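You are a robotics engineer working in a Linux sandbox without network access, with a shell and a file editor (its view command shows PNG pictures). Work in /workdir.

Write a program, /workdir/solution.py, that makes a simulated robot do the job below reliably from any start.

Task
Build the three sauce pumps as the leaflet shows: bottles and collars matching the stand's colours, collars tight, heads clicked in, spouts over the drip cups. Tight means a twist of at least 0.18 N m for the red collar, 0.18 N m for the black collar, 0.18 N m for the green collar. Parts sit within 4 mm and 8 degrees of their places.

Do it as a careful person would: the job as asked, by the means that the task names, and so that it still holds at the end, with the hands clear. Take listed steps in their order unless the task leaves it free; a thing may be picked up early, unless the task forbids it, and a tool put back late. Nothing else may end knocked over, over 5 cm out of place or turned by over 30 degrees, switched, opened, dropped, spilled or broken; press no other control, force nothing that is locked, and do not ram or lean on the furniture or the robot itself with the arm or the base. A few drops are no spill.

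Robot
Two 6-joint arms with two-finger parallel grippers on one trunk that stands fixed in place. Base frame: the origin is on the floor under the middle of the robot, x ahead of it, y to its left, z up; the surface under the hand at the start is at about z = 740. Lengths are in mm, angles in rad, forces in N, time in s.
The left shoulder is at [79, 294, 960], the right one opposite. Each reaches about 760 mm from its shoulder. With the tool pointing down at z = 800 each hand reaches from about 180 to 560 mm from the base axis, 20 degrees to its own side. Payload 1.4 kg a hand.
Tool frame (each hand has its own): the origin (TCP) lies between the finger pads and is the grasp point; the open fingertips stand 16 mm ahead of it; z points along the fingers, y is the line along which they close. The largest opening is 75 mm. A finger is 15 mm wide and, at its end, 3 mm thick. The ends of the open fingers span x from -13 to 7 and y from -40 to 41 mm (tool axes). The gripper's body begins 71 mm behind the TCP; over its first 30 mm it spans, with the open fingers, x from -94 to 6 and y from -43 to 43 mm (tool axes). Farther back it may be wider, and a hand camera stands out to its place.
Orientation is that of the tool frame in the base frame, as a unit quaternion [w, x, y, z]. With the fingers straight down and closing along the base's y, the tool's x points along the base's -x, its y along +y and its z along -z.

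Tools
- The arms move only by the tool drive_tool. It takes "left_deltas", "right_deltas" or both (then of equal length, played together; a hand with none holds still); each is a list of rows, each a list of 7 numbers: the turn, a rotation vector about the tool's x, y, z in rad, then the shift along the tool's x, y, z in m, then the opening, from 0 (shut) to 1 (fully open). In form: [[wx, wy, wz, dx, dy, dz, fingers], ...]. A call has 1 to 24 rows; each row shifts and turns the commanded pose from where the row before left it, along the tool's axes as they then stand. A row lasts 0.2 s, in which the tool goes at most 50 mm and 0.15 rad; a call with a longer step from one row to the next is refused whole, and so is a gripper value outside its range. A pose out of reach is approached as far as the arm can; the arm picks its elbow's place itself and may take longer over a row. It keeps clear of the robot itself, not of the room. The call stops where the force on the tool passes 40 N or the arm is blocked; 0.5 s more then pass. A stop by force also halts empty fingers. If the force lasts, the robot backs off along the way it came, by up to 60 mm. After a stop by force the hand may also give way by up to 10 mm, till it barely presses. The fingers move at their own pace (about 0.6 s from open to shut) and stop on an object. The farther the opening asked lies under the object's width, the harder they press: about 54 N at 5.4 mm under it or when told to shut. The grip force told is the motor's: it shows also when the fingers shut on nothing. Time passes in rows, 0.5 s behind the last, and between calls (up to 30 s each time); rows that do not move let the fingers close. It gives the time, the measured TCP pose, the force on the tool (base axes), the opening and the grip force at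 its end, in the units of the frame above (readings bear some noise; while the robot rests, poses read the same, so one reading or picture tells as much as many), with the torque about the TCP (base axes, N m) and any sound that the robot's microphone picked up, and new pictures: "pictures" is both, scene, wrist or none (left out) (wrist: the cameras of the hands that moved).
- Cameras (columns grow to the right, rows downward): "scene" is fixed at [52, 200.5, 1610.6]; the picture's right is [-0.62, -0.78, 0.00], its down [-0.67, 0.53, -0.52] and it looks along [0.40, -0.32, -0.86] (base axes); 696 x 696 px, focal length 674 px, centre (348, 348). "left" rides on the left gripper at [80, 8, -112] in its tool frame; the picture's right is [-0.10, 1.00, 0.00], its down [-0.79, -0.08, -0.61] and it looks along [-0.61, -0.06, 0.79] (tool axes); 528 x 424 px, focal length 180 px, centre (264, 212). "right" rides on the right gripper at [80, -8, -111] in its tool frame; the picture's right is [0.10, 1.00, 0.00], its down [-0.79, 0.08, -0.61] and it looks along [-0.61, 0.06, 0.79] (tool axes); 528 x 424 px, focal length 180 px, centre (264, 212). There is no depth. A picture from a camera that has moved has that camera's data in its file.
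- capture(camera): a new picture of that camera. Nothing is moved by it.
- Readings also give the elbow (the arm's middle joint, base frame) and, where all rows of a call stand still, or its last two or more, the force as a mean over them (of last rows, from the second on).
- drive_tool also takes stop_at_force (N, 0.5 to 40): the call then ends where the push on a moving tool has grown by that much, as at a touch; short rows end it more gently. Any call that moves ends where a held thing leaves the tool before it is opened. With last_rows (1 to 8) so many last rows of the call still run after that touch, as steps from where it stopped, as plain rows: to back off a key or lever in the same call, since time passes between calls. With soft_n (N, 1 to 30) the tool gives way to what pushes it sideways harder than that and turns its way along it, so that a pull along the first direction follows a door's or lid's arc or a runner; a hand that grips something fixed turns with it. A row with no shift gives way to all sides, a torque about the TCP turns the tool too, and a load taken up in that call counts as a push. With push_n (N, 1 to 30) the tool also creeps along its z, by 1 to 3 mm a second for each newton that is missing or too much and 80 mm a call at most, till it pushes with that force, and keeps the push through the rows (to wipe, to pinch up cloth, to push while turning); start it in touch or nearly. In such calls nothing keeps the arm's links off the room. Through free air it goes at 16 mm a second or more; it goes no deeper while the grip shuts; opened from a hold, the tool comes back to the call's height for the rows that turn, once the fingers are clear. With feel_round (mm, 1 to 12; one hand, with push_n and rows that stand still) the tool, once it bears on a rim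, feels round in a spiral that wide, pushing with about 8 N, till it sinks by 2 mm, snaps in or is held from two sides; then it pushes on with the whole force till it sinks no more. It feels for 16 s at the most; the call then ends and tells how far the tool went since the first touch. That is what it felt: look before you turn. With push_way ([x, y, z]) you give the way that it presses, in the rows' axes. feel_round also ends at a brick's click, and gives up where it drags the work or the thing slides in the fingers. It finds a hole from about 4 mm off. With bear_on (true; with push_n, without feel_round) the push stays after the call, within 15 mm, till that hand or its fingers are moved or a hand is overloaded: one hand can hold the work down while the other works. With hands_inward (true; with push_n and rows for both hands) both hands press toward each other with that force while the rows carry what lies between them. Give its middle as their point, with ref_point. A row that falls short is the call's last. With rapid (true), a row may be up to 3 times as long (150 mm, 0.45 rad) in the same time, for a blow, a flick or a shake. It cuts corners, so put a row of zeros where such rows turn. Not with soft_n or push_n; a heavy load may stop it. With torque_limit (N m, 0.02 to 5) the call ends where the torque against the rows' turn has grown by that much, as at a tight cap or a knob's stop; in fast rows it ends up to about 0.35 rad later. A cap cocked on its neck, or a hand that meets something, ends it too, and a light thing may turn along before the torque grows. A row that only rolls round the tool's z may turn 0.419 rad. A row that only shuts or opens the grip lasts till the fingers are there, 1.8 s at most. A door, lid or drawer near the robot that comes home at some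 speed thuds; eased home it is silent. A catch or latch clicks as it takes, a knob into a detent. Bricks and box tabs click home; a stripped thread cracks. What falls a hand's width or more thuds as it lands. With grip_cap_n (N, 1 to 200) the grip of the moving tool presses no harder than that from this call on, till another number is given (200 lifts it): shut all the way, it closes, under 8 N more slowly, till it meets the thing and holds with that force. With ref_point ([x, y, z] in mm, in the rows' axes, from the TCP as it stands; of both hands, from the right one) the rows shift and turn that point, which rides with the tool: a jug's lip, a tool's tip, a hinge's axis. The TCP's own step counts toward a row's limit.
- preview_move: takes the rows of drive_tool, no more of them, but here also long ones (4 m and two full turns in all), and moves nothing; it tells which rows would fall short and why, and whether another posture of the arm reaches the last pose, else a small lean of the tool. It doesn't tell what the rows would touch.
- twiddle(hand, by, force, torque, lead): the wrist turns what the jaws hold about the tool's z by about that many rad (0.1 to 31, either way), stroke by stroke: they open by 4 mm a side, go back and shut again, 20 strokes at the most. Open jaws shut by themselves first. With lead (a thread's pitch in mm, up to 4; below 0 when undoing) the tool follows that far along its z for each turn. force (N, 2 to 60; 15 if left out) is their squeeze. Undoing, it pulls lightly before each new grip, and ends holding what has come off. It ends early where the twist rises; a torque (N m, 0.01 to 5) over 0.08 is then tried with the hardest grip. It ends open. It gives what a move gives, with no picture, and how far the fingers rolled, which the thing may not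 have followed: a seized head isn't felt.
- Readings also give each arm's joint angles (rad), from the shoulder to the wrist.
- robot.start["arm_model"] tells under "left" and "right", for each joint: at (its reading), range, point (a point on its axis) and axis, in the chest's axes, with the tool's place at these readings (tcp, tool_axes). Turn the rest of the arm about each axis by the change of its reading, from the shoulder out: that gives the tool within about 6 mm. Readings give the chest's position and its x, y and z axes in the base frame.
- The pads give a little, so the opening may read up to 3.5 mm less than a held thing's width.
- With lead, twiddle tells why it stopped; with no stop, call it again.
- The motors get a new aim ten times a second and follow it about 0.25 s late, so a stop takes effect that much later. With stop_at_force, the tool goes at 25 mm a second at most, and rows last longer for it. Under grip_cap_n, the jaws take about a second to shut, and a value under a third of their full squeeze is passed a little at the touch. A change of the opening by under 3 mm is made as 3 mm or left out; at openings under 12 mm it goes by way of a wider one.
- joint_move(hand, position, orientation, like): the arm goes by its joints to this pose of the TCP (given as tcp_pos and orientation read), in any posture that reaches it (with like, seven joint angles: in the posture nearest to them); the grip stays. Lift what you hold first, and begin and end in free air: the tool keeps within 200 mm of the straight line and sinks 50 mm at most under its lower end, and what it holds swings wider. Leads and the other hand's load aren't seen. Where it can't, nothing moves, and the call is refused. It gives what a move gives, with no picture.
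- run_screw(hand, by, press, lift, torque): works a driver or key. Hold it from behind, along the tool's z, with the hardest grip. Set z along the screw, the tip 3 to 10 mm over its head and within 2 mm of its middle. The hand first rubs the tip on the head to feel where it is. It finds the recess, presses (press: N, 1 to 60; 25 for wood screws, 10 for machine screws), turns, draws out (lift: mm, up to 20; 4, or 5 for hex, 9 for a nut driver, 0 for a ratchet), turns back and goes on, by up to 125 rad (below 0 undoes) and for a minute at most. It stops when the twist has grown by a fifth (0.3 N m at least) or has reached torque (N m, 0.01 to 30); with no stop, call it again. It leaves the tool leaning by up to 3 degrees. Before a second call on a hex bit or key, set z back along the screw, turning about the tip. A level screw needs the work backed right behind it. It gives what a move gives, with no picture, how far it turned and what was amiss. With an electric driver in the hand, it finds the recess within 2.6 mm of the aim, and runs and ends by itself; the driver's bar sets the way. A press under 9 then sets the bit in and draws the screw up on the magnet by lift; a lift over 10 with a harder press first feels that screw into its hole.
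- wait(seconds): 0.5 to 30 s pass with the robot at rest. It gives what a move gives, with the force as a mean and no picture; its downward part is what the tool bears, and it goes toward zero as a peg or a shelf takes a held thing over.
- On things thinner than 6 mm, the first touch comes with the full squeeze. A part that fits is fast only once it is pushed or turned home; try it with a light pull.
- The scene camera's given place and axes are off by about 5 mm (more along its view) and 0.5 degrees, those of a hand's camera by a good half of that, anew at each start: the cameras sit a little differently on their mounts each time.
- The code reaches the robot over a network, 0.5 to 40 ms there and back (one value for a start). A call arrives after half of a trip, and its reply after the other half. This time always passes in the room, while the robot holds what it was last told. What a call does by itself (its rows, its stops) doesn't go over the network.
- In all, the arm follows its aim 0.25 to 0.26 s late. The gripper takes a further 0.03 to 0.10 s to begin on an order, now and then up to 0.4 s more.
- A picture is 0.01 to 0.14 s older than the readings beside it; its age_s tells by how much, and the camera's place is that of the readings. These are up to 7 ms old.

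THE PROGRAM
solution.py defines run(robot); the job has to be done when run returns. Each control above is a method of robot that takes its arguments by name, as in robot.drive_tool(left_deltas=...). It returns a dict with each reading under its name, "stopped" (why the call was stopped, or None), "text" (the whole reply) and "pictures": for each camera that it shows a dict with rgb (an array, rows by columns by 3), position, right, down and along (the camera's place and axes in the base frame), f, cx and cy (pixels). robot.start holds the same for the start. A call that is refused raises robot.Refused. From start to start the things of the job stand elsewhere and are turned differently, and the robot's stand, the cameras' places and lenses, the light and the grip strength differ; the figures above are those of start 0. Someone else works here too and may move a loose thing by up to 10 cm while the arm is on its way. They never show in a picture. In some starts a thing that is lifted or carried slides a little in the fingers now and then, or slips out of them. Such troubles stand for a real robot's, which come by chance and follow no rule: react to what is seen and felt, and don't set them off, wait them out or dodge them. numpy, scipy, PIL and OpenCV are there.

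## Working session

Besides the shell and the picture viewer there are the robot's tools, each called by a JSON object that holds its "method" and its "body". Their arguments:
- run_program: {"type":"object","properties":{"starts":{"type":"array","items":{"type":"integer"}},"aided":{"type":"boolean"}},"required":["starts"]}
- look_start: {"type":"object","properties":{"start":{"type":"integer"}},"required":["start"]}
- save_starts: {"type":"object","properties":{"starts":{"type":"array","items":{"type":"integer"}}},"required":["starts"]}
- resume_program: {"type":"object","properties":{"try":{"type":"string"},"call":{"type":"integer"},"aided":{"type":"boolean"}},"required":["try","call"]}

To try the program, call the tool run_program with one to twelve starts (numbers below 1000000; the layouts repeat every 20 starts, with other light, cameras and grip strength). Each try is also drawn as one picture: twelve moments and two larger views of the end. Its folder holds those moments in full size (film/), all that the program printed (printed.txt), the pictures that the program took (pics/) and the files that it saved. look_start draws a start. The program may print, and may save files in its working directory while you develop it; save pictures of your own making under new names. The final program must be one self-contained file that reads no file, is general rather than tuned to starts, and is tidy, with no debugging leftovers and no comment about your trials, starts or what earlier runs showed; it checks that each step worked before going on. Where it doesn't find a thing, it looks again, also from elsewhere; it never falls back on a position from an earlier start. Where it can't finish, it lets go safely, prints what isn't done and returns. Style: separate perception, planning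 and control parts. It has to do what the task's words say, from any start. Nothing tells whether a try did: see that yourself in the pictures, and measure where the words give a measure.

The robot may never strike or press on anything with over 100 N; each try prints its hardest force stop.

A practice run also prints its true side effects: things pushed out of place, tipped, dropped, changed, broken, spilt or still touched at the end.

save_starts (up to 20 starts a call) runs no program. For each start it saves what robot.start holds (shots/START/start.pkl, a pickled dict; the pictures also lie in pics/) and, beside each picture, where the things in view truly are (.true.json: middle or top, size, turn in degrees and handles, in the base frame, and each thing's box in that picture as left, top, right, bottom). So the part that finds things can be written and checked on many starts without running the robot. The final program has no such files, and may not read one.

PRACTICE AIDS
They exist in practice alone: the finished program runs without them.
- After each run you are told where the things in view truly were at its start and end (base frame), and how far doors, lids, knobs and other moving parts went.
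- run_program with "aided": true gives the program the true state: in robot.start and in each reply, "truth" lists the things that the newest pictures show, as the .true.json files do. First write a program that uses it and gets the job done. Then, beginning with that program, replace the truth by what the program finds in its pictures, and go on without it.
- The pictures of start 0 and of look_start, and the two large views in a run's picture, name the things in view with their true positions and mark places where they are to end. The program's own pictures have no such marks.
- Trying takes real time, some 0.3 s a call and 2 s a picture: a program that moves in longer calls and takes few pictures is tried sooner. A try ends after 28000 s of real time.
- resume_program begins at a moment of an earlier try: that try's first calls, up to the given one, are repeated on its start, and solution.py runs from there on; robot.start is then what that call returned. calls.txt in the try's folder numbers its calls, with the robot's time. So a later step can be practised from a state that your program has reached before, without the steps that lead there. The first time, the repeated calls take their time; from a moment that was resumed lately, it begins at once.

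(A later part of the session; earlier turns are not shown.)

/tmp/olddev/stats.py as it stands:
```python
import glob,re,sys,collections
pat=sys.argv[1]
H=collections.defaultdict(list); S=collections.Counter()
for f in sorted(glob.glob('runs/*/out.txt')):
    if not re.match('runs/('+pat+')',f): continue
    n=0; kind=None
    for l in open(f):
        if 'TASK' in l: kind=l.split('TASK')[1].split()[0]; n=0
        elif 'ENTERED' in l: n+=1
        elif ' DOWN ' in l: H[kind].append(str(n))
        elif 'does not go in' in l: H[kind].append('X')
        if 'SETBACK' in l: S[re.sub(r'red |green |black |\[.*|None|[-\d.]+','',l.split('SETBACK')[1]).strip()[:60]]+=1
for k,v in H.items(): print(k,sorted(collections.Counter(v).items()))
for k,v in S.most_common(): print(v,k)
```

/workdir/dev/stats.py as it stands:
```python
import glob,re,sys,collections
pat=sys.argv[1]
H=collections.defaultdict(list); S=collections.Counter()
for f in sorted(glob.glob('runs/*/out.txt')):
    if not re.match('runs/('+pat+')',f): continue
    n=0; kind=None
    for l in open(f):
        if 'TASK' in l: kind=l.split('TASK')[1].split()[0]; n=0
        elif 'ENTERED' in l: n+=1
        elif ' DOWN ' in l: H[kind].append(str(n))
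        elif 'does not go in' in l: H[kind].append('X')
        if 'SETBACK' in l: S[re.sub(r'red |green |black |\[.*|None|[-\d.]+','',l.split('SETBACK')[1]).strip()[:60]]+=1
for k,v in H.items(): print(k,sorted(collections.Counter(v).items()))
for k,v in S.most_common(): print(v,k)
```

```bash
cd /workdir && sed -n 1,24p src/a_geometry.py; cat src/i_plans.py src/e_world.py
```

```text
"""Builds three sauce pumps in their stand, in the leaflet's order.

The file runs from the bottom layer up: geometry, models, perception, planning, control and the job itself.
Lengths are in mm, angles in rad and poses are 4 x 4 matrices in the base frame unless a name says otherwise.
"""
import copy
import heapq
import itertools
import re
from collections import Counter
from dataclasses import dataclass, replace

import cv2
import numpy as np
from scipy import ndimage
from scipy.linalg import block_diag
from scipy.sparse.csgraph import dijkstra
from scipy.spatial import ConvexHull
from scipy.spatial.transform import Rotation

# ======================================================================================================================
# Geometry
# ======================================================================================================================

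from h_grasps import *

# ======================================================================================================================
# Planning: where parts go in the pumps, and the strokes that turn them there
# ======================================================================================================================


def spout_headings(world, head, colour):
    """Headings from which the spout can be swung over its cup without meeting another pump."""
    others = [part for part in world.parts if part.station not in (None, colour)]
    headings = [SPOUT_HEADING]
    for way in (1, -1):
        for angle in SPOUT_HEADING + way * np.arange(1, 14) * 10 * DEG:
            pose = upright(world.spot("head", colour, FITTINGS["head"].seat), angle)
            if clearances(apply(pose, head.skin), others, 10).min() < 8:
                break
            headings.append(angle)
    return np.array(headings)


def berths_in_pump(world, part, colour):
    name = part.kind.name
    fitting = FITTINGS[name]
    headings = spout_headings(world, part, colour) if part.kind is HEAD else [SPOUT_HEADING]
    return [Berth(upright(world.spot(name, colour, fitting.seat + drop), angle),
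                  lift=max(fitting.mouth + 12 - fitting.seat - drop, 25), guided=True,
                  cost=2.4 * (drop - fitting.drops[0]) / (fitting.drops[-1] + 1) + 0.4 * abs(angle - SPOUT_HEADING))
            for drop in fitting.drops for angle in headings]


def plumb(pose, point):
    """The pose stood upright about a point in its own frame."""
    return turned(pose, rot_between(pose[:3, 2], EZ), apply(pose, point))


def tool_over(arm, tip, target):
    """The tool's pose at which the held part stands plumb with its tip at the target."""
    pose = plumb(arm.held.pose, tip)
    if arm.held.kind.turns == 4:
        pose = turned(pose, rot(-wrap(heading(pose[:3, 0]), np.pi / 2) * EZ), apply(pose, tip))
    return shift(target - apply(pose, tip)) @ pose @ inverse(arm.in_hand)


def plan_sighting(world, arm, sample_view, stack, mouth):
    """A pose beside the mouth from which the hand's camera sees the most of it past the held part; None without any."""
    tools = np.array([tool_over(arm, np.zeros(3), point) for point in circle_points(mouth + 12 * EZ, EZ, 28, 8)[0]])
    q, room = arm.model.solve(tools)
    free = (room > 0.02) & (Space.of(world, arm).clearance(q, 8) > 5)

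    def shown(tool):
        view = copy.copy(sample_view)
        view.pose = tool @ arm.mount
        return len(Edges(view, stack[:1], stack + [Body(arm.held.shape, tool @ arm.in_hand)]))

    return max(tools[free], key=shown, default=None)


class Hunch:
    """Where a mouth may truly lie from where it seems to be. It is least sure along the line of sight."""

    STEP = 0.2

    def __init__(self, sight, play):
        self.sight, self.play = unit(sight), play
        self.along, aside = np.mgrid[-30:31, -30:31] * self.STEP
        self.offsets = np.stack([aside, self.along, 0 * aside], -1) @ axes_from(EZ, sight).T
        self.odds = (1 + ((self.along / 1.3) ** 2 + (aside / 0.5) ** 2) / 3) ** -2.5
        self.drifts = []

    def aim(self):
        """The offset to start from, given that the tip drifts aside as it is lowered."""
        chance = ndimage.gaussian_filter(self.odds, np.hypot(0.4, self.play / 2) / self.STEP, mode="constant")
        return self.offsets.reshape(-1, 3)[chance.argmax()] - sum(self.drifts) / (len(self.drifts) + 0.8)

    def rule_out(self, start, offset):
        """Takes in that the tip, lowered from one offset from the mouth, has met the rim at another."""
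        self.drifts.append((offset - start) * (1, 1, 0))
        self.odds *= 0.1 + 0.9 * ramp(norm((self.offsets - offset)[..., :2]), self.play - 0.3, self.play + 0.5)

    def feel_depth(self, offset):
        """Takes in the height at which the tip seems to be while it lies on the rim."""
        along = offset[2] * norm(self.sight[:2]) / min(self.sight[2], -0.1)
        P('  depth says', along)  #dbg
        self.odds *= (1 + ((self.along - along) * self.sight[2] / 0.55) ** 2 / 3) ** -1.5


@dataclass
class Stroke:
    """A grip about a seated part's axis, given for an axis through the origin, and the angle that it can swing by."""
    arm: ArmState
    grip: np.ndarray
    hand_way: np.ndarray
    opening: float
    angle: float


def plan_towing(world, way):
    """A hold on a free peg or socket, by which the board can be slid along a way; None without any."""
    bodies, options = world.bodies(), []
    pins = [(np.array([x, y, z]), width) for x, z, width in ((SOCKET_X, 17, 18.4), (PEG_X, 10, 8.6)) for y in HOLDER_YS]
    for arm, (pin, width) in itertools.product(world.arms, pins):
        if clearances(pin[None], world.loose(), 20)[0] > 15:
            azimuths, tilts = np.mgrid[-180:180:15, 0:21:10].reshape(2, -1) * DEG
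            tools = tool_pose(pin, azimuths, tilts) @ shift((-PAD_X, 0, -10))
            costs = sum(posture_cost(arm, shift(offset) @ tools)[0] for offset in (0 * EZ, 50 * EZ, way))
            costs += sum(crowding(hand_clearances(shift(rise * EZ) @ tools, width + 12, bodies, ridges_of(bodies)))
                         for rise in (0, 20, 50))
            costs += tilts + 2 * np.abs(np.cross(tools[:, :3, 1], unit(way))[:, 2]) + 8 / width + abs(pin[1] + 255) / 200
            tool = tools[costs.argmin()]
            options.append((costs.min(), Hold(arm, None, tool, None, width, pin, tool[:3, 1], 50 * EZ, None, width + 12)))
    cost, hold = min(options, key=lambda option: option[0], default=(NO_WAY, None))
    return hold if cost < NO_WAY else None


def plan_stroke(world, part, centre, width, wanted):
    """The grip at the centre that turns a part best by the wanted angle about the vertical; None without any."""
    step, opening, options = 5 * DEG, width + 2 * FINGER_ROOM, []
    bodies = world.bodies([part])
    ridges = ridges_of(bodies)
    for arm, tilt, depth in itertools.product(world.arms, np.arange(0, 71, 10) * DEG, (6, 10)):
        azimuths = heading(centre - arm.root) + np.copysign(step, wanted) * np.arange(-26, 27)
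        grips = tool_pose(np.zeros(3), azimuths, tilt) @ shift((-PAD_X, 0, -depth))
        tools = shift(centre) @ grips
        cost, q = posture_cost(arm, tools)
        usable = np.flatnonzero(cost < NO_WAY)
        if not len(usable):
            continue
        room = hand_clearances(tools[usable], opening, bodies, ridges)
        cost[usable] += crowding(room - 1) + crowding(link_clearances(arm, q[usable], bodies, 15) - 6)
        for first in np.flatnonzero(cost < NO_WAY):
            worst = np.maximum.accumulate(cost[first:first + 1 + int(min(abs(wanted), 2.6) / step + 0.99)])
            angles = np.minimum(step * np.arange(len(worst)), abs(wanted))
            total = worst + 0.5 * np.maximum((abs(wanted) + 0.01) / (angles + 0.01), 1 + 2 * (angles < abs(wanted)))
            options.append((total.min() + 0.5 * tilt + 6 * max(tilt - 45 * DEG, 0) + 0.03 * depth, arm, grips[first], angles[total.argmin()]))
    for cost, arm, grip, angle in sorted(options, key=lambda option: option[0]):
        if cost >= NO_WAY:
            break
        for way in 50 * unit([EZ - grip[:3, 2], EZ, -grip[:3, 2]]):
            tools = shift(centre + np.linspace(0, 1, 7)[:, None] * way) @ grip
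            shut = part.distance(hand_points(tools[:1], width + 2)[0], 3).min()
            room = hand_clearances(tools, opening, bodies + [part], ridges_of(bodies + [part])).min()
            if shut > 0 and room > 1.6 and posture_cost(arm, tools)[0].max() < NO_WAY:
                return Stroke(arm, grip, way, opening, np.copysign(angle, wanted))
    return None
from d_vision import *
from dbg import P, D6, snap, tell_truth, describe, checkpoint, sample_held  #dbg

# ======================================================================================================================
# Perception: what is known of the room, and where the hands' cameras are in it
# ======================================================================================================================


class World:
    """unseen holds room that is shunned till it has been looked at, and doubted the places where a part was not.

    first_place is the pose at which the board lay at the start.
    """

    def __init__(self, base_pose):
        self.base_pose = base_pose
        self.arms = [ArmState(name, base_pose) for name in ("left", "right")]
        self.parts, self.obstacles, self.unseen, self.doubted = [], [], [], []
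        self.scene_pose, self.first_place = None, np.eye(4)
        self.rejected = []  #dbg

    def bodies(self, without=()):
        """All that rests in the room."""
        held = [arm.held for arm in self.arms]
        return FIXTURE + self.obstacles + [p for p in self.parts if p not in held and p not in without]

    def all_but(self, part):
        """Everything else that may hide a part, held things too."""
        return FIXTURE + self.obstacles + [p for p in self.parts if p is not part]

    def other(self, arm):
        return self.arms[1 - self.arms.index(arm)]

    def missing(self):
        return list((Counter(KIT) - Counter(part.kind for part in self.parts)).elements())

    def loose(self):
        return [body for body in self.bodies() if isinstance(body, Part) and body.station is None]

    def seated(self, name, colour):
        return next((part for part in self.parts if part.kind.name == name and part.station == colour), None)

    def stack(self, name, colour):
        """The parts of a pump that guide the named one, the foremost first."""
        return [self.seated(guide, colour) for guide in FITTINGS[name].guides]

    def spot(self, name, colour, level):
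        """The point at a level on the axis along which the named part goes in."""
        for guide in self.stack(name, colour)[:1]:
            return apply(guide.pose, on_axis(level - guide.pose[2, 3]))
        return np.array([RING_X if name == CUP.name else POCKET_X, STATION_Y[colour], level])

    def board_shift(self, point=RACK_MIDDLE):
        """How far a point of the board has come from its first place."""
        return norm(apply(self.first_place, point) - point)

    def forget(self, part):
        self.parts.remove(part)
        self.doubted.append(part.middle)


def fit_mount(arm, pictures, openings):
    """Finds where the hand's camera sits from the outlines of the fingers."""
    views = [View(picture, arm.mount) for picture in pictures]

    def measure(pose, about):
        pairs = []
        for view, opening in zip(views, openings):
            view.pose, bodies = pose, GRIPPER.bodies(np.eye(4), opening)[:3]
            edges = Edges(view, bodies[:2], bodies)
            pairs.append((edges, -edges.jacobian(about)))
        return pairs

    return fit_pose(arm.mount, np.zeros(3), spread(0.1 * DEG, 1.5), measure, (5, 3, 2, 1, 0.7))


def hand_view(world, arm, picture, unsure=()):
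    """A hand camera's picture with its true pose, found from what rests in it; the arm's calibration learns from it."""
    tool_in_camera = inverse(arm.mount)
    guess, pivot = arm.tool @ arm.mount, tool_in_camera[:3, 3]
    view = View(picture, guess, GRIPPER.bodies(tool_in_camera, arm.opening)[:3], world.other(arm).bodies())
    scene, doubt = world.bodies(), arm.model.doubt(arm.q)
    if arm.held:
        scene = scene + [Body(arm.held.shape, arm.tool @ arm.in_hand)]
    blur = view.focal * (np.sqrt(doubt.diagonal()[:3].max()) + np.sqrt(doubt.diagonal()[3:].max()) / 300)
    marks = FIXTURE if len(Edges(view, FIXTURE, scene)) > 350 else world.bodies(unsure)
    fit = fit_camera(view, marks, scene, doubt, (2.5, 1.2, 0.7), pivot) if blur < 3.5 else Fit(guess, None)
    if fit.support < 0.45:
        first, view.pose = fit, guess
        search_camera(view, 4 * doubt, pivot)
        fit = max(first, fit_camera(view, marks, scene, doubt, (6, 3, 1.5, 1, 0.7), pivot), key=lambda f: f.support)
    view.located = fit.support > 0.33 and fit.count > 25
    view.pose, view.fit = fit.pose if view.located else guess, fit
    if view.located:
        arm.saw_tool_at(view.pose @ tool_in_camera, fit.information / 4 + np.linalg.inv(spread(0.1, 100)))
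        arm.clarity += 0.15 * (fit.support - arm.clarity)
    return view


def scene_view(world, picture):
    view = View(picture, world.base_pose @ picture_pose(picture) if world.scene_pose is None else world.scene_pose)
    view.others = [body for arm in world.arms for body in arm.bodies()]
    return view


def locate_scene_camera(world, view):
    world.scene_pose = fit_camera(view, FIXTURE, world.bodies(), spread(0.03, 15), (8, 4, 2, 1, 0.7)).pose


def follow_board(world, view):
    """The board is loose. If the fixed camera shows it pushed, all that does not ride on it gets its new place."""
    others = [body for body in world.all_but(None) if body not in FIXTURE]

    def fit(turn, way, widths):
        covariance = np.diag(np.square([1e-5, 1e-5, turn, way, way, 1e-3]))
        return fit_body([view], FIXTURE[0], others, covariance, widths, along=FIXTURE[1:])

    still, pushed = fit(1e-5, 1e-3, (1,)), fit(0.05, 20, (14, 7, 3, 1.5, 1))
    if pushed.support < max(0.3, still.support + 0.08):
        return
    back = inverse(pushed.pose)
    P('BOARD MOVED', pose_step(np.eye(4), pushed.pose) * D6, still.support, pushed.support)  #dbg
    view.pose = world.scene_pose = back @ world.scene_pose
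    world.first_place = back @ world.first_place
    for body in world.obstacles + world.unseen + [part for part in world.loose() if ground(part.middle) < 0]:
        body.pose = back @ body.pose
    for arm in world.arms:
        arm.model.move_frame(back)
        arm.seen_miss = np.zeros(6)
```

```bash
cd /workdir && cat src/f_track.py; awk 'length>120 && !/#dbg/{print FILENAME":"FNR": "length": "$0}' src/*.py
```

```text
from f_detect import *

# ======================================================================================================================
# Perception: keeping track of the parts that are known
# ======================================================================================================================

FINE, COARSE = (2.5, 1.2, 0.7, 0.6), (6, 3, 1.5, 1, 0.7)


def farthest_shift(part, pose):
    """How far a part's surface would have to go for it to take this pose; a turn that does not show is left out."""
    if not part.kind.turns:
        pose = frame(rot_between(part.pose[:3, 2], pose[:3, 2]) @ part.pose[:3, :3], pose[:3, 3])
    return norm(apply(pose, part.kind.corners) - apply(part.pose, part.kind.corners)).max()


def lookalikes(part):
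    """Other poses for which a loose part may have been mistaken, or into which it may have sunk."""
    kind, poses = part.kind, [] if part.kind in (SPRING, TUBE) else [flipped(part.kind, part.pose)]
    if kind is HEAD:
        poses += [*spun(part.pose, 10), *spun(poses[0], 2)]
    if kind.hover(part.pose) > 2:
        poses.append(laid_to_rest(kind, shift(-kind.hover(part.pose) * EZ) @ part.pose))
    return poses


def refit_resting(world, part, views, turn=2 * DEG, way=1.5, rivals=()):
    """Corrects the pose of a part that lies loose, if the views bear it out; a rival pose has to fit clearly better."""
    scene = world.all_but(part)
    fit = fit_part(views, part, scene, turn, way, (3, 1.5, 1, 0.7))
    unmoved = fit_part(views, part, scene, 0.5 * DEG, 1, (1.5, 1, 0.7))
    fit = unmoved if unmoved.support > fit.support + 0.02 else fit
    for pose in rivals:
        rival = fit_part(views, Part(part.kind, pose), scene, 3 * turn, 1.5 * way, COARSE)
        lead = plausibility(part.kind, rival) - plausibility(part.kind, fit)
        if rival.support > 0.4 and lead > 0.04 and rival.count > 0.6 * fit.count:
            P('  rival', fit.count, fit.support, rival.count, rival.support)  #dbg
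            fit = rival
    P('  refit', part.kind, pose_step(part.pose @ shift(part.shape.centre), fit.pose @ shift(part.shape.centre)) * D6, fit.count, fit.support)  #dbg
    if fit.good:
        part.pose = fit.pose
    snap(views[0], [part], world.bodies(), 'refit', part.middle)  #dbg
    return fit


def refit_seated(world, part, views, way, along=()):
    """Corrects the place of a part that stands plumb, and of those that go along with it.

    way is the doubt about it: one number, or one along the first view's line of sight and one across it.
    """
    centre = on_axis(part.shape.centre[2])
    sight, deep = axes_from(EZ, apply(part.pose, centre) - views[0].eye), np.broadcast_to(way, 2)
    covariance = block_diag(np.diag(np.square([0.001, 0.001, 0.03])), sight * np.square([deep[1], deep[0], 0.4]) @ sight.T)
    fit = fit_body(views, part, [body for body in world.all_but(part) if body not in along], covariance, FINE, centre, along)
    P('  seated' if not along else '  track', part.kind, apply(fit.pose, centre) - apply(part.pose, centre), fit.count, fit.support)  #dbg
    if fit.usable:
        moved = upright(apply(fit.pose, centre) * (1, 1, 0) + part.pose[2, 3] * EZ, heading(fit.pose[:3, 0]))
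        motion = moved @ inverse(part.pose)
        for body in (part, *along):
            body.pose = motion @ body.pose
    return fit


def refit_level(world, collar, views):
    """A loose collar rests higher by up to a pitch, as the starts of the threads happen to meet."""
    def support(pose):
        return fit_body(views, Body(collar.shape, pose), world.all_but(collar), spread(0.002, 0.3), FINE[1:]).support

    higher = shift(0.8 * THREAD_PITCH * EZ) @ collar.pose
    if support(higher) > support(collar.pose) + 0.1:
        collar.pose = higher


def refit_head(world, head, views, reach=np.pi):
    """Turns a seated head to where the views show its spout. Till it is clicked in, it leans and swings freely."""
    scene, covariance = world.all_but(head), np.diag(np.square([0.05, 0.05, 0.15, 0.7, 0.7, 0.8]))
    angles = heading(head.pose[:3, 0]) + np.arange(-reach, reach, 12 * DEG)
    fit = max((fit_body(views, Body(head.shape, pose), scene, covariance, (4, 2, 1, 0.7), np.zeros(3))
               for pose in upright(head.pose[:3, 3], angles)), key=lambda fit: fit.merit)
    P('  head', pose_step(head.pose, fit.pose) * D6, 'heading', np.degrees(heading(fit.pose[:3, 0])), fit.count, fit.support, tell_truth(head))  #dbg
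    if fit.good:
        head.pose = upright(head.pose[:3, 3], heading(fit.pose[:3, 0]))
    return fit


def steer_by(world, arm, view, stack, point):
    """Corrects the hand's pose, across the line of sight to a point, by where a pump's parts show in its view."""
    sight = axes_from(point - view.eye, EZ)
    covariance = block_diag((0.25 * DEG) ** 2 * np.eye(3), sight * np.square([1.5, 1.5, 0.1]) @ sight.T)
    fit = fit_body([view], stack[0], [body for body in world.all_but(stack[0]) if body not in stack], covariance, FINE,
                   apply(inverse(stack[0].pose), point), stack[1:])
    P('  steer', apply(fit.pose @ inverse(stack[0].pose), point) - point, fit.count, fit.support)  #dbg
    if fit.usable:
        back = stack[0].pose @ inverse(fit.pose)
        view.pose = back @ view.pose
        arm.saw_tool_at(back @ arm.tool)


def fit_held(world, arm, view, swing, slide, widths):
    """The held part's pose, if it may have swung between the pads and slid across the line of sight.

    The tubes in the pumps are left out of the view, since a mouth looks much like the end of a held part.
    """
    part, tool, view = arm.held, arm.tool[:3, :3], copy.copy(view)
    view.near_hand = view.near_hand | view.covered([p for p in world.parts if p.kind is TUBE and p.station], 2)
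    sight = axes_from(apply(part.pose, arm.site) - view.eye, tool[:, 1])
    covariance = block_diag(tool * np.square([0.7 * DEG, swing, 0.7 * DEG]) @ tool.T,
                            sight * np.square([slide, 0.5, 0.05]) @ sight.T)
    return fit_body([view], part, world.all_but(part), covariance, widths, arm.site)


def set_held(arm, pose):
    P('  in hand', arm.held.kind, pose_step(arm.in_hand @ shift(arm.site), inverse(arm.tool) @ pose @ shift(arm.site)) * D6)  #dbg
    arm.held.pose, arm.in_hand = pose, inverse(arm.tool) @ pose


def refit_held(world, arm, view):
    """Corrects the held part's pose in the hand a little; tells whether the view showed it."""
    fit = fit_held(world, arm, view, 0.7 * DEG, 1.2, FINE)
    shown = fit.support > 0.25 and fit.count > 6
    if shown:
        set_held(arm, fit.pose)
    return shown


def notice_slip(world, arm, view):
    """Corrects the held part's pose in the hand only if another one fits clearly better; tells whether it did.

    A picture hardly shows a slip along the line of sight, so that share is inferred: things slip downward.
    """
    part = arm.held
    firm = fit_held(world, arm, view, 0.3 * DEG, 0.4, FINE[1:])
    slipped = max((fit_held(world, arm, view, *doubt) for doubt in (
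        (3 * DEG, 2, FINE), (8 * DEG, 5, COARSE), (20 * DEG, 8, (12, *COARSE)))), key=lambda fit: fit.support)
    moved = farthest_shift(part, slipped.pose)
    P('  slip?', firm.count, firm.support, slipped.count, slipped.support, moved)  #dbg
    slid = slipped.good and slipped.support - firm.support > max(0.37 * slipped.support, 5.5 / slipped.count) and moved > 1
    if slid:
        site, closing = apply(part.pose, arm.site), arm.tool[:3, 1]
        sight, down = unit(site - view.eye), closing * closing[2] - EZ
        shown = down - sight * (sight @ down)
        fall = max(0, (apply(slipped.pose, arm.site) - site) @ shown / (shown @ shown + 0.05))
        set_held(arm, shift(fall * (sight @ down) * sight) @ slipped.pose)
        refit_held(world, arm, view)
    snap(view, [part], world.all_but(None), 'slipped' if slid else 'held', part.middle)  #dbg
    return slid


def check_loose_parts(world, views, low, high):
    """Corrects the loose parts between two corners, and strikes out those that the views show to be gone."""
    for part in world.loose():
        near = best_views(views, part, 5) if (part.middle > low).all() and (part.middle < high).all() else []
        if near:
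            fit = refit_resting(world, part, near, 4 * DEG, 2.5, lookalikes(part))
            if fit.count > 60 and fit.support < 0.3:
                world.parts.remove(part)
                P('  struck out', part.kind, part.middle)  #dbg


def seat_of(world, part, colour):
    """The pose, nearest in its heading, at which a part sits in a pump."""
    name = part.kind.name
    lowest = {"collar": TIGHT_LEVEL, "head": CLICKED_LEVEL}.get(name, FITTINGS[name].seat)
    highest = FITTINGS[name].seat + THREAD_PITCH * (name == "collar")
    level = lowest if part.fast else np.clip(part.pose[2, 3], lowest, highest)
    return upright(world.spot(name, colour, level), heading(part.pose[:3, 0]))


def spout_miss(head):
    """The angle by which a head has to turn for its spout to be over the cup."""
    return wrap(SPOUT_HEADING - heading(head.pose[:3, 0]))


def is_done(part):
    """Whether a part that sits in its pump needs no more work."""
    if part.kind is HEAD:
        return part.fast and abs(spout_miss(part)) < 5 * DEG
    return part.fast or part.kind.name != "collar"


def holds_spring(world, tube, views):
    """Whether a coil shows in a tube's mouth, which is dark and smooth when empty; None if no view shows the mouth."""
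    scene, fillings = [body for body in world.all_but(tube) if body.shape is not SPRING.shape], []
    for view in best_views(views, tube, 5):
        pose = fit_body([view], tube, scene, spread(0.002, 1), FINE).pose
        rim, coil = (apply(pose, circle_points(on_axis(TUBE_HEIGHT), EZ, radius, 20)[0]) for radius in (9, 5.6))
        pixels, depth = view.project(np.array([rim, coil]))
        shown = view.inside(pixels, depth).all() and (first_hits(scene + view.robot, view.eye, rim - view.eye)[0] > 1).all()
        if shown and 2 * BORE_RADIUS * view.focal / depth.mean() * unit(view.eye - rim[0])[2] > 9:
            rim, coil = view.colours(pixels)
            fillings.append((np.percentile(coil[:, 0], 80) + np.median(coil[:, 3])) / np.percentile(rim[:, 0], 70))
    P('  mouth', tube.station, np.array(fillings) * 100)  #dbg
    return np.median(fillings) > 0.6 if fillings else None


def sits_right(world, part, views):
    """Whether the views bear out that a part sits in its pump; its pose and those of the parts under it follow them."""
    name = part.kind.name
    stack, part.pose = world.stack(name, part.station), seat_of(world, part, part.station)
    if part.kind is HEAD:
        refit_seated(world, stack[0], views, 1.5, stack[1:])
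        part.pose = seat_of(world, part, part.station)
        fit = refit_head(world, part, views)
        snap(views[0], [Body(part.shape, fit.pose)], world.all_but(part), 'sits', part.middle)  #dbg
        return fit.support > 0.42 and gap_between(fit.pose, part.pose)[0] < 3.5
    if part.kind is SPRING:
        refit_seated(world, stack[0], views, 1.5, [*stack[1:], part])
        snap(views[0], [part], world.bodies(), 'sits', part.middle)  #dbg
        return bool(holds_spring(world, stack[0], views))
    if stack:
        refit_seated(world, part, views, 1.5, stack)
    if name == "collar" and not part.fast:
        refit_level(world, part, views)
    seat = seat_of(world, part, part.station)
    seated = refit_seated(world, part, views, 0.5 if stack else 2.0)
    free = fit_body(views, part, world.all_but(part), spread(10 * DEG, 5), COARSE)
    P('  sits?', part.kind, part.pose[:3, 3] - seat[:3, 3], np.degrees(heading(part.pose[:3, 0])), seated.count, seated.support, 'free', free.support, pose_step(part.pose, free.pose) * D6, tell_truth(part))  #dbg
    snap(views[0], [part], world.bodies(), 'sits', part.middle)  #dbg
    astray = free.support > seated.support + 0.15 and farthest_shift(part, free.pose) > FITTINGS[name].snug
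    on_ring = part.kind is CUP and angle_between(free.pose[:3, 2], EZ) > 4 * DEG and free.pose[2, 3] > seat[2, 3] + 0.4
    if free.good and (astray or on_ring):
        part.pose = free.pose
        return False
    return seated.support > 0.2 and norm(part.pose[:2, 3] - seat[:2, 3]) < 3.7


def check_pumps(world, views):
    """Strikes out each pump whose bottle the views show to be gone from its pocket."""
    for colour in STATION_Y:
        bottle = world.seated("bottle", colour)
        if bottle:
            fit = fit_body(best_views(views, bottle, 4), bottle, world.all_but(bottle), spread(0.02, 1.5), (3, 1.5, 1, 0.7))
            P('  pump', colour, fit.count, fit.support)  #dbg
            if fit.count > 100 and fit.support < 0.2:
                world.parts = [part for part in world.parts if part.station != colour or part.kind is CUP]


def check_springs(world, views):
    """Brings the record in line with what the mouths of the open pumps show."""
    for colour in STATION_Y:
        if all(world.stack("spring", colour)) and not world.seated("head", colour):
            seat = Part(SPRING, upright(world.spot("spring", colour, FITTINGS["spring"].seat)))
            filled, seat.station = holds_spring(world, world.seated("tube", colour), views), colour
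            if filled is not None:
                world.parts = [part for part in world.parts if part.kind is not SPRING or norm(part.middle - seat.middle) > 9]
                world.parts += [seat] if filled else []


def recognise_seated(world):
    """Gives a station to each part that was taken for loose but sits in an empty place of a pump."""
    for name, colour in itertools.product(FITTINGS, STATION_Y):
        for part in world.loose():
            if part.kind.name == name != "spring" and part.kind.colour in ("", colour) and all(world.stack(name, colour)):
                miss = farthest_shift(part, seat_of(world, part, colour))
                if not world.seated(name, colour) and miss < FITTINGS[name].snug:
                    part.station = colour
src/b_models.py:144: 121:     return shape.circle(on_axis(0.4), SPRING_RADIUS, 24).circle(on_axis(SPRING_HEIGHT - 0.4), SPRING_RADIUS, 24).finish()
src/b_models.py:261: 121: # Cuts through a finger from its tip back: z, its front and rear x, and its inner and outer face beyond the half opening.
src/b_models.py:302: 122:         self.extremes = self.points(0)[np.unique((self.points(0) @ circle_points(np.zeros(3), EY, 1, 60)[0].T).argmax(0))]
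src/c_kinematics.py:58: 122:         bend = np.arccos(np.clip((out ** 2 + up ** 2 - UPPER_ARM ** 2 - FOREARM ** 2) / (2 * UPPER_ARM * FOREARM), -1, 1))
src/c_kinematics.py:85: 121:         return np.stack([0 * hand, shoulder, elbow, hand, 0.7 * np.cos(pitch[..., 2]) * np.cos(q[..., 4]), 0 * hand], -1)
src/d_vision.py:13: 122:     """For each pair of materials: the change of colour and grain to look for, and how much the opposite change counts."""
src/d_vision.py:102: 122:         patch = np.dstack([cv2.transform(self.rgb[window].astype(np.float32), OPPONENTS * self.gain), self.grain[window]])
src/f_detect.py:80: 121:     """For each material and each pixel of a view: whether a part of it shows there (-1 to 1), and how much that says."""
src/f_detect.py:104: 123:         share = (1 - ramp(np.hypot(self.warm, self.yellow) + 0.12 * self.light, 0.12, 0.24)) * ramp(-self.light, -0.1, 0.3)
src/f_detect.py:133: 121:         unclear = self.near(self.behind == material, 1) | self.near((self.behind == PAPER) | (self.behind == UNKNOWN), 3)
src/f_detect.py:297: 124:     """The few poses at rest about a peak at which a part's outlines lie best on edges that the scene leaves unexplained."""
src/f_detect.py:298: 121:     slopes = [edge_slopes(blurred(np.log(view.balanced().mean(-1) + 10), 0.5 + 1.2 * view.focal / norm(view.eye - peak)))
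src/f_track.py:53: 123:     covariance = block_diag(np.diag(np.square([0.001, 0.001, 0.03])), sight * np.square([deep[1], deep[0], 0.4]) @ sight.T)
src/f_track.py:54: 125:     fit = fit_body(views, part, [body for body in world.all_but(part) if body not in along], covariance, FINE, centre, along)
src/f_track.py:137: 123:     slid = slipped.good and slipped.support - firm.support > max(0.37 * slipped.support, 5.5 / slipped.count) and moved > 1
src/f_track.py:188: 124:         shown = view.inside(pixels, depth).all() and (first_hits(scene + view.robot, view.eye, rim - view.eye)[0] > 1).all()
src/f_track.py:232: 124:             fit = fit_body(best_views(views, bottle, 4), bottle, world.all_but(bottle), spread(0.02, 1.5), (3, 1.5, 1, 0.7))
src/f_track.py:245: 126:                 world.parts = [part for part in world.parts if part.kind is not SPRING or norm(part.middle - seat.middle) > 9]
src/f_track.py:253: 122:             if part.kind.name == name != "spring" and part.kind.colour in ("", colour) and all(world.stack(name, colour)):
src/g_paths.py:179: 127:                 heapq.heappush(frontier, (ranks[k], count * len(steps) + k, tolls[k], rooms[k], tool, tools[k], path + [q[k]]))
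src/h_grasps.py:60: 122:             tools = tools[misses(kind, tools, np.vstack([GRIPPER.points(width + 0.5), GRIPPER.finger_points(width + 5)]))]
src/h_grasps.py:138: 121:             self.costs[grip, turn] = (here + 0.5 * above + berth.cost + 1.2 * slant + hooked + router.bad_memories(tools)
src/h_grasps.py:146: 122:         """Brings the room about the hand into the cost of a grip and of its rivals; rank is each one's cost elsewhere."""
src/h_grasps.py:387: 122:         """Holds for a tight spot, with their merits: grips of the table that are turned and shifted bit by bit to fit."""
src/h_grasps.py:412: 125:         k = np.flatnonzero((arm.model.solve(tools)[1] > -0.04) & (apply(tools, GRIPPER.extremes)[..., 2].min(1) > -16))[:700]
src/h_grasps.py:419: 123:             young = np.clip(genes + 0.89 ** age * random.normal(0, (0.12, 0.12, 0.12, 2, 0, 2), (5, len(k), 6)), low, high)
src/h_grasps.py:465: 121:         """The same for a part that the arm holds already. If the fingers are in the way, it is let go from higher up."""
src/i_plans.py:108: 121:             costs += tilts + 2 * np.abs(np.cross(tools[:, :3, 1], unit(way))[:, 2]) + 8 / width + abs(pin[1] + 255) / 200
src/i_plans.py:110: 122:             options.append((costs.min(), Hold(arm, None, tool, None, width, pin, tool[:3, 1], 50 * EZ, None, width + 12)))
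src/i_plans.py:134: 142:             options.append((total.min() + 0.5 * tilt + 6 * max(tilt - 45 * DEG, 0) + 0.03 * depth, arm, grips[first], angles[total.argmin()]))
src/j_control.py:60: 121:         poses = itertools.accumulate(frame(rot(steps[:, :3]), steps[:, 3:]), np.matmul, initial=arm.chain.forward(arm.q))
src/k_looking.py:68: 122:                        for q, gain in plan_look(self.world, arm, self.last_view[arm], points, seen, heights, self.random)]
src/l_skills.py:176: 125:         mouth, depth = world.spot(part.kind.name, colour, fitting.mouth), fitting.mouth - fitting.tip - hold.berth.pose[2, 3]
src/l_skills.py:237: 122:         steer_by(self.world, arm, view, stack if part.kind is HEAD else [part, *stack], apply(part.pose, on_axis(height)))
src/m_job.py:160: 122:         """Gets the hands clear and takes stock where the trouble was; a part that is lost meanwhile is looked for too."""
```

```bash
cd /workdir && grep -l Traceback runs/0[3-5]*/out.txt | tail; grep -h -A30 Traceback runs/04*/out.txt runs/05*/out.txt | grep -i "error" | sort | uniq -c; python dev/stats.py 051 | tail -32 | cut -c1-220
```

```text
runs/032_start2/out.txt
runs/032_start5/out.txt
runs/034_start12/out.txt
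runs/034_start2/out.txt
runs/034_start5/out.txt
runs/038_start1/out.txt
drip [('1', 36)]
bottle [('1', 35), ('2', 1)]
tube [('1', 36)]
collar [('1', 29), ('2', 6), ('3', 1)]
spring [('1', 34), ('2', 2), ('X', 1)]
head [('1', 28), ('2', 6), ('3', 1), ('5', 1), ('X', 2)]
7 the head is not clicked in with its spout over the cup
2 the tube is not where it was
2 no way for the head
2 the collar is not where it was
2 the bottle is not where it was
2 the head does not go in
2 out of reach
2 the head is not where it was
1 no way for the spring
1 the way to the tube is blocked
1 the spring does not go in
1 the tube has left the hand
1 the drip cup is not where it was
1 the bottle has left the hand
```

```bash
cd /workdir && cat src/g_paths.py; sed -n 138,145p src/b_models.py; sed -n 259,263p src/b_models.py; sed -n 296,304p src/b_models.py; sed -n 52,60p src/c_kinematics.py; sed -n 78,86p src/c_kinematics.py; sed -n 12,14p src/d_vision.py; sed -n 98,104p src/d_vision.py; sed -n '79,81p;102,106p;131,135p;296,300p' src/f_detect.py; grep -n "\.fit\b" src/*.py | cut -c1-170
```

```text
from f_track import *

# ======================================================================================================================
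# Planning: clearances, paths and places to look from
# ======================================================================================================================

FULL_PACE, CREEP_PACE = 40.0, 9.0
HOME = np.array([-0.75, -0.1, 1.75, 1.2, 1.57, -0.4])
LEVER = np.repeat([110, 1], 3)


def clearances(points, bodies, reach):
    """The distance from each point to the table or the nearest body, cut off at reach."""
    flat = points.reshape(-1, 3)
    out = np.minimum(flat[:, 2] - TABLE_Z, reach)
    low, high = flat.min(0) - reach, flat.max(0) + reach
    for body in bodies:
        corners = apply(body.pose, body.shape.corners)
        a, b = corners.min(0), corners.max(0)
        if (a < high).all() and (b > low).all():
            near = np.flatnonzero(flat[:, 2] < b[2] + reach)
            near = near[((flat[near, :2] > a[:2] - reach) & (flat[near, :2] < b[:2] + reach)).all(-1)]
            if len(near):
                out[near] = np.minimum(out[near], body.distance(flat[near], reach))
    return out.reshape(points.shape[:-1])


def ridges_of(bodies):
    """The ridges that stand clear of the board."""
    ridges = np.vstack([np.c_[apply(b.pose, b.shape.ridges[:, :3]), b.shape.ridges[:, 3]] for b in bodies])
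    return ridges[ridges[:, 2] > PLATE_Z + 4]


def ridge_clearances(tools, openings, ridges, reach, bulk=0.0):
    """The distance from the hand at each pose to the nearest ridge, which could slip between the points on its skin."""
    middles, out = apply(tools, np.array([0, 0, -80.0])), np.full(len(tools), float(reach))
    centre = middles.mean(0)
    ridges = ridges[norm(ridges[:, :3] - centre) < norm(middles - centre).max() + 145 + reach]
    local = apply(inverse(tools), ridges[:, :3])
    pose, ridge = np.nonzero((np.abs(local[..., 1]) < 70 + reach) & (np.abs(local[..., 0]) < 112 + reach)
                             & (local[..., 2] < FINGERTIP + 6 + reach))
    distance = GRIPPER.distance(local[pose, ridge], np.broadcast_to(openings, len(tools))[pose], reach + 5, bulk)
    np.minimum.at(out, pose, distance - ridges[ridge, 3])
    return out


def tool_pose(position, azimuth, pitch, roll=0.0):
    """Fingers down, then tipped outward by pitch toward the azimuth and rolled about themselves."""
    return frame(rot_about(EZ, azimuth) @ rot_about(EY, np.pi - np.asarray(pitch)) @ rot_about(EZ, roll), position)


def link_clearances(arm, q, bodies, reach):
    joints = arm.model.links(q)
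    spots = [(1, 2, t, LINK_RADII[1]) for t in (0.3, 0.55, 0.8)] + [(2, 3, 0, 42), (2, 3, 1, 35), (3, 4, 1, 42)]
    centres = np.stack([joints[:, a] + t * (joints[:, b] - joints[:, a]) for a, b, t, _ in spots], 1)
    return (clearances(centres, bodies, reach + LINK_RADII[1]) - [spot[3] for spot in spots]).min(1)


class Space:
    """The room as one arm, with what it holds, has to keep clear of it: things, and further bodies to be shunned."""

    def __init__(self, arm, things, shunned=()):
        self.arm, self.bodies, self.ridges = arm, [*things, *shunned], ridges_of(things)
        self.points = GRIPPER.points(arm.opening)
        if arm.held:
            self.points = np.vstack([self.points, apply(arm.in_hand, arm.held.skin)])

    @classmethod
    def of(cls, world, arm):
        return cls(arm, world.bodies(), world.unseen + world.other(arm).bodies())

    def clearance(self, q, reach):
        arm, tools = self.arm, self.arm.model.tool(q)
        return np.min([clearances(apply(tools, self.points), self.bodies, reach).min(1),
                       ridge_clearances(tools, arm.opening, self.ridges, reach),
                       link_clearances(arm, q, self.bodies, reach), 3 * arm.chain.body_room(arm.chain.forward(q))], 0)


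def joint_way(a, b):
    """About how far the hand's outer parts travel between two postures."""
    return norm((b - a) * (480, 420, 380, 230, 170, 110))


def ways_out(arm, tool):
    """Directions in which the hand may get clear from a pose."""
    back, home = -tool[:3, 2], unit((arm.root - tool[:3, 3]) * (1, 1, 0))
    return unit([EZ, back, EZ + back, EZ + home, 0.3 * EZ + home, EZ + np.cross(EZ, home), EZ - np.cross(EZ, home)])


def plan_path(space, goal):
    """The legs of a way from the arm's posture to the goal, each as postures and a pace; none if there is no way."""
    ends = np.array([space.arm.q, goal])
    path = open_path(space, ends, 18, 0.12, 2) or open_path(space, ends, 14, 0.06, 7)
    if path:
        return [(path, FULL_PACE)]
    out, back = [ends[0]], [ends[1]]
    for get_clear in (work_free, wander_out):
        out, back = (lead[:-1] + get_clear(space, lead[-1]) for lead in (out, back))
        for margin, slope, pace in ((14, 0.06, FULL_PACE), (7, 0.02, 18)):
            path = open_path(space, np.array([out[-1], back[-1]]), margin, slope, 7)
            if path:
                return [leg for leg in ((out, CREEP_PACE), (path, pace), (back[::-1], CREEP_PACE)) if len(leg[0]) > 1]
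    return []


def open_path(space, ends, margin, slope, count):
    """Postures from one end to the other, with free straight ways between them; so many ways out of each are tried."""
    arm = space.arm
    folded = np.concatenate([ends + (0, a, b, c, 0, 0) for a, b, c in (
        (-0.12, 0, 0), (-0.3, 0, 0.15), (-0.6, 0.3, 0.2), (-0.9, 0.6, 0.2), (-0.2, -0.3, 0.3))])
    moved, room = arm.model.solve(np.array([shift(length * way) @ tool for tool in arm.model.tool(ends)
                                            for way in ways_out(arm, tool)[:count] for length in (30, 70, 130)]))
    between = np.vstack([moved[room > 0.02], np.clip(folded, JOINT_LOW + 0.08, JOINT_HIGH - 0.08)])
    return shortest_path(space, ends, between, margin, slope)


def shortest_path(space, ends, between, margin, slope):
    """Near its ends a path has to gain clearance only at the slope, till it has the margin."""
    end_room = space.clearance(ends, margin)

    def clear(q):
        needed = np.minimum(margin, (end_room - 1.5 + slope * joint_way(q[:, None], ends)).min(1))
        return space.clearance(q, margin) >= needed - 1e-6

    def free(a, b):
        q = np.linspace(a, b, int(joint_way(a, b) / 14) + 3)
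        return all(clear(part).all() for part in (q[1::4], q))

    nodes = np.vstack([ends, between[clear(between)]])
    cost, checked = joint_way(nodes[:, None], nodes) + 40, {}
    while True:
        distance, previous = dijkstra(cost, indices=0, return_predecessors=True)
        if not np.isfinite(distance[1]):
            return []
        route = [1]
        while route[0] != 0:
            route.insert(0, previous[route[0]])
        for a, b in zip(route, route[1:]):
            if (a, b) not in checked:
                checked[a, b] = free(nodes[a], nodes[b])
            if not checked[a, b]:
                cost[a, b] = cost[b, a] = 0
                break
        else:
            return list(nodes[route])


def work_free(space, start, wanted=20.0):
    """Postures that lead in small steps out of a tight spot, up and back if they can, till there is room."""
    arm, random, origin = space.arm, np.random.default_rng(0), space.arm.model.tool(start)
    ways, least_reach = ways_out(arm, origin), min(arm.model.solve(origin)[1], 0.03) - 0.005
    plain_steps = np.vstack([np.c_[0 * ways, 7 * ways], *(sign * 3.5 * DEG * np.eye(3, 6) for sign in (1, -1))])

    def cell(tool):
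        return tuple(np.round(pose_step(origin, tool) * LEVER / (9, 9, 9, 6, 6, 6)))

    clearest = (space.clearance(start[None], wanted)[0], [start])
    frontier, visited = [(0.0, 0, 0.0, clearest[0], origin, origin, [start])], set()
    for count in range(500):
        while frontier and cell(frontier[0][5]) in visited:
            heapq.heappop(frontier)
        if not frontier:
            break
        _, _, toll, room, before, tool, path = heapq.heappop(frontier)
        if room >= wanted:
            return path
        visited.add(cell(tool))
        clearest = max(clearest, (room, path), key=lambda entry: entry[0] + 0.01 * len(entry[1]))
        steps = np.c_[random.normal(0, 1.6 * DEG, (20, 3)), 6 * unit(random.normal(size=(20, 3)))]
        steps = np.vstack([steps, plain_steps, pose_step(before, tool)])
        tools = frame(rot(steps[:, :3]) @ tool[:3, :3], tool[:3, 3] + steps[:, 3:])
        q, reach = arm.model.solve(tools)
        rooms = np.where(reach > least_reach, space.clearance(q, wanted), -np.inf)
        tolls = toll + 0.6 + 0.4 * np.maximum(7 - rooms, 0) ** 2 + 0.04 * norm((steps - steps[-1]) * LEVER)
        gone = pose_step(origin, tools) * LEVER
        ranks = 0.3 * tolls - rooms - 0.06 * norm(gone) - 0.04 * gone[:, 3:] @ ways[2]
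        for k in np.argsort(ranks)[:8]:
            if rooms[k] > min(room - 0.4, 0.5):
                heapq.heappush(frontier, (ranks[k], count * len(steps) + k, tolls[k], rooms[k], tool, tools[k], path + [q[k]]))
    return clearest[1]


def wander_out(space, start, wanted=42.0):
    """Postures that lead out from under or behind something: a tree of small steps grows till one is in the open."""
    arm, random, origin = space.arm, np.random.default_rng(0), space.arm.model.tool(start)
    least_reach = min(arm.model.solve(origin)[1], 0.03) - 0.005
    spots, rooms, paths = np.zeros((1, 6)), space.clearance(start[None], wanted), [[start]]
    for least_room in np.repeat((11, 7, 4), 70):
        if rooms.max() >= wanted:
            return paths[rooms.argmax()]
        aims = random.normal((0, 0, 0, 0, 0, 40), 90, (40, 6))
        parents = (norm(spots - aims[:, None]) - np.outer(np.linspace(0, 4, len(aims)), rooms)).argmin(1)
        grown = spots[parents] + 9 * unit(aims - spots[parents])
        q, reach = arm.model.solve(frame(rot(grown[:, :3] / LEVER[:3]) @ origin[:3, :3], origin[:3, 3] + grown[:, 3:]))
        room = space.clearance(q, wanted)
        kept = np.flatnonzero((reach > least_reach) & (room > np.minimum(least_room, rooms[parents])))
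        spots, rooms = np.vstack([spots, grown[kept]]), np.r_[rooms, room[kept]]
        paths += [paths[parents[k]] + [q[k]] for k in kept]
    return [start]


def sight_quality(view, points, poses, mask):
    """From 0 to 1: how well a camera at each of the poses would show each point; mask is where its own hand stands."""
    pixels, depth = view.project(points, poses)
    column, row = np.moveaxis(np.clip(pixels, 0, view.size - 1).astype(int), -1, 0)
    off_axis = norm(pixels - view.centre) / view.focal
    return view.inside(pixels, depth, 14) * ~mask[row, column] / (1 + (depth * (1 + 0.25 * off_axis) / 300) ** 3)


def plan_look(world, arm, sample_view, points, earlier, heights, random):
    """Postures, the best first, from which the hand's camera shows these points well and from new sides.

    earlier lists the eye and the quality at each point of the views that there are already.
    """
    count, space = 1500, Space.of(world, arm)
    low, high = points.min(0)[:2] - (230, 170), points.max(0)[:2] + (40, 170)
    position = np.c_[random.uniform(low, high, (count, 2)), random.uniform(*heights, count)]
    azimuth = heading(position - arm.root) + random.uniform(-0.8, 0.8, count)
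    tools = tool_pose(position, azimuth, random.uniform(-0.3, 0.9, count), random.uniform(-2.2, 2.2, count))
    q, room = arm.model.solve(tools)
    usable = (room > 0.1) & (norm((position - arm.root)[:, :2]) > 260)
    q, cameras = q[usable], tools[usable] @ arm.mount
    if not len(q):
        return
    quality = sight_quality(sample_view, points, cameras, sample_view.covered(sample_view.own_hand, 8))
    directions = unit(cameras[:, None, :3, 3] - points)
    worth = quality / (1 + sum(seen for _, seen in earlier) ** 2 / 4)
    for eye, seen in earlier:
        worth = worth * (1 - np.minimum(1, 1.5 * seen) * np.exp(12 * (np.sum(directions * unit(eye - points), -1) - 1)))
    effort = 1 + joint_way(q, arm.q) / 2500
    best = np.argsort(-worth.sum(1) / effort)[:60]
    best = best[space.clearance(q[best], 30) >= 25][:20]
    gain = np.array([worth[k] @ in_sight(space.bodies, cameras[k, :3, 3], points) for k in best])
    for k in np.argsort(-gain / effort[best]):
        yield q[best[k]], gain[k]


def in_sight(bodies, eye, points, depth=25.0):
    """Whether nothing stands between the eye and each point, the last bit of the way aside."""
    return first_hits(bodies, eye, points - eye)[0] > 1 - depth / norm(points - eye)
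    return shape.hollow([(COLLAR_HOLE, COLLAR_HEIGHT), (19.5, COLLAR_HEIGHT), (20.2, 15.3), (20.2, 0.7), (19.5, 0),
                         (17.5, 0), (COLLAR_HOLE, COLLAR_CEILING)]).finish()


def spring_shape():
    shape = Shape(COIL).rod(on_axis(0), on_axis(SPRING_HEIGHT), SPRING_RADIUS, count=10)
    return shape.circle(on_axis(0.4), SPRING_RADIUS, 24).circle(on_axis(SPRING_HEIGHT - 0.4), SPRING_RADIUS, 24).finish()



# Cuts through a finger from its tip back: z, its front and rear x, and its inner and outer face beyond the half opening.
FINGER_CUTS = np.array([[17.3, 5.0, -4.0, 0.2, 3.4],
                        [-1.0, 5.0, -19.0, 0.3, 5.4],
    def __init__(self):
        self.fingers, self.palm, self.camera = (finger_shape(1), finger_shape(-1)), palm_shape(), camera_shape()
        fine, coarse = self.fingers[0].skin(4.5), self.fingers[0].skin(11)
        self.finger_skin = np.vstack([fine[fine[:, 2] > -14], coarse[(coarse[:, 2] <= -14) & (coarse[:, 2] > -66)]])
        self.finger_skin[:, 2] = np.minimum(self.finger_skin[:, 2], FINGERTIP)
        self.body_skin = np.vstack([self.palm.skin(20), self.camera.skin(16)])
        self.extremes = self.points(0)[np.unique((self.points(0) @ circle_points(np.zeros(3), EY, 1, 60)[0].T).argmax(0))]
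        self.extremes = np.vstack([self.extremes, self.extremes * (1, -1, 1)])

        wrist = apply(pose, WRIST_IN_TOOL) - self.root
        azimuth = heading(wrist)
        axes = rot_about(EZ, -azimuth) @ pose[..., :3, :3]
        pitch = np.arctan2(axes[..., 0, 2], axes[..., 2, 2]) % (2 * np.pi)
        out = norm(wrist[..., :2]) - SHOULDER_SET - WRIST_LINK * np.sin(pitch)
        up = wrist[..., 2] - WRIST_LINK * np.cos(pitch)
        bend = np.arccos(np.clip((out ** 2 + up ** 2 - UPPER_ARM ** 2 - FOREARM ** 2) / (2 * UPPER_ARM * FOREARM), -1, 1))
        shoulder = np.arctan2(out, up) - np.arctan2(FOREARM * np.sin(bend), UPPER_ARM + FOREARM * np.cos(bend))
        q = np.stack([-self.side * azimuth, shoulder, bend + ELBOW_SET, pitch - shoulder - bend - ELBOW_SET,
    @staticmethod
    def loads(q):
        """The arm's own weight as it bears on each joint, roughly in N m."""
        pitch = np.cumsum(q[..., 1:4], -1) - (0, ELBOW_SET, 0)
        hand = 1.3 * np.sin(pitch[..., 2]) * (0.4 + 0.6 * np.sin(q[..., 4]))
        elbow = hand + 4.5 * np.sin(pitch[..., 1])
        shoulder = elbow + 8.0 * np.sin(pitch[..., 0])
        return np.stack([0 * hand, shoulder, elbow, hand, 0.7 * np.cos(pitch[..., 2]) * np.cos(q[..., 4]), 0 * hand], -1)

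def contrast_tables():
    """For each pair of materials: the change of colour and grain to look for, and how much the opposite change counts."""
    count = len(PALETTE)
        """Brightness, red against green, yellow against blue and grain at a table of places."""
        low = np.clip(pixels.min((0, 1)).astype(int) - 3, 0, self.size - 2)
        high = np.clip(pixels.max((0, 1)).astype(int) + 5, low + 2, self.size)
        window = slice(low[1], high[1]), slice(low[0], high[0])
        patch = np.dstack([cv2.transform(self.rgb[window].astype(np.float32), OPPONENTS * self.gain), self.grain[window]])
        return sample(cv2.GaussianBlur(patch, (0, 0), 0.6), pixels - low, cv2.INTER_CUBIC)

class Evidence:
    """For each material and each pixel of a view: whether a part of it shows there (-1 to 1), and how much that says."""


    def _black(self):
        share = (1 - ramp(np.hypot(self.warm, self.yellow) + 0.12 * self.light, 0.12, 0.24)) * ramp(-self.light, -0.1, 0.3)
        return share, np.where((self.behind == GREY) & ~self.on_table & (share > 0.3), 0.1, 1)

        else:
            share, weight = {BLACK: self._black, WHITE: self._white, COIL: self._coil}[material]()
        unclear = self.near(self.behind == material, 1) | self.near((self.behind == PAPER) | (self.behind == UNKNOWN), 3)
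        weight = weight * self.free * np.where(unclear, share < 0.3, 1)
        weight = weight * (1 - 0.7 * sum(self._coloured(m) for m in (RED, GREEN, YELLOW) if m != material).clip(0, 1))
def outline_matches(views, scene, kind, peak):
    """The few poses at rest about a peak at which a part's outlines lie best on edges that the scene leaves unexplained."""
    slopes = [edge_slopes(blurred(np.log(view.balanced().mean(-1) + 10), 0.5 + 1.2 * view.focal / norm(view.eye - peak)))
              for view in views]
    found = []
src/e_world.py:93:    view.pose, view.fit = fit.pose if view.located else guess, fit
src/k_looking.py:32:            P('  look' if view.located else 'NOT LOCATED', arm.name[0], view.fit.count, view.fit.support, pose_step(expected, arm.tool) * D6)  #dbg
```

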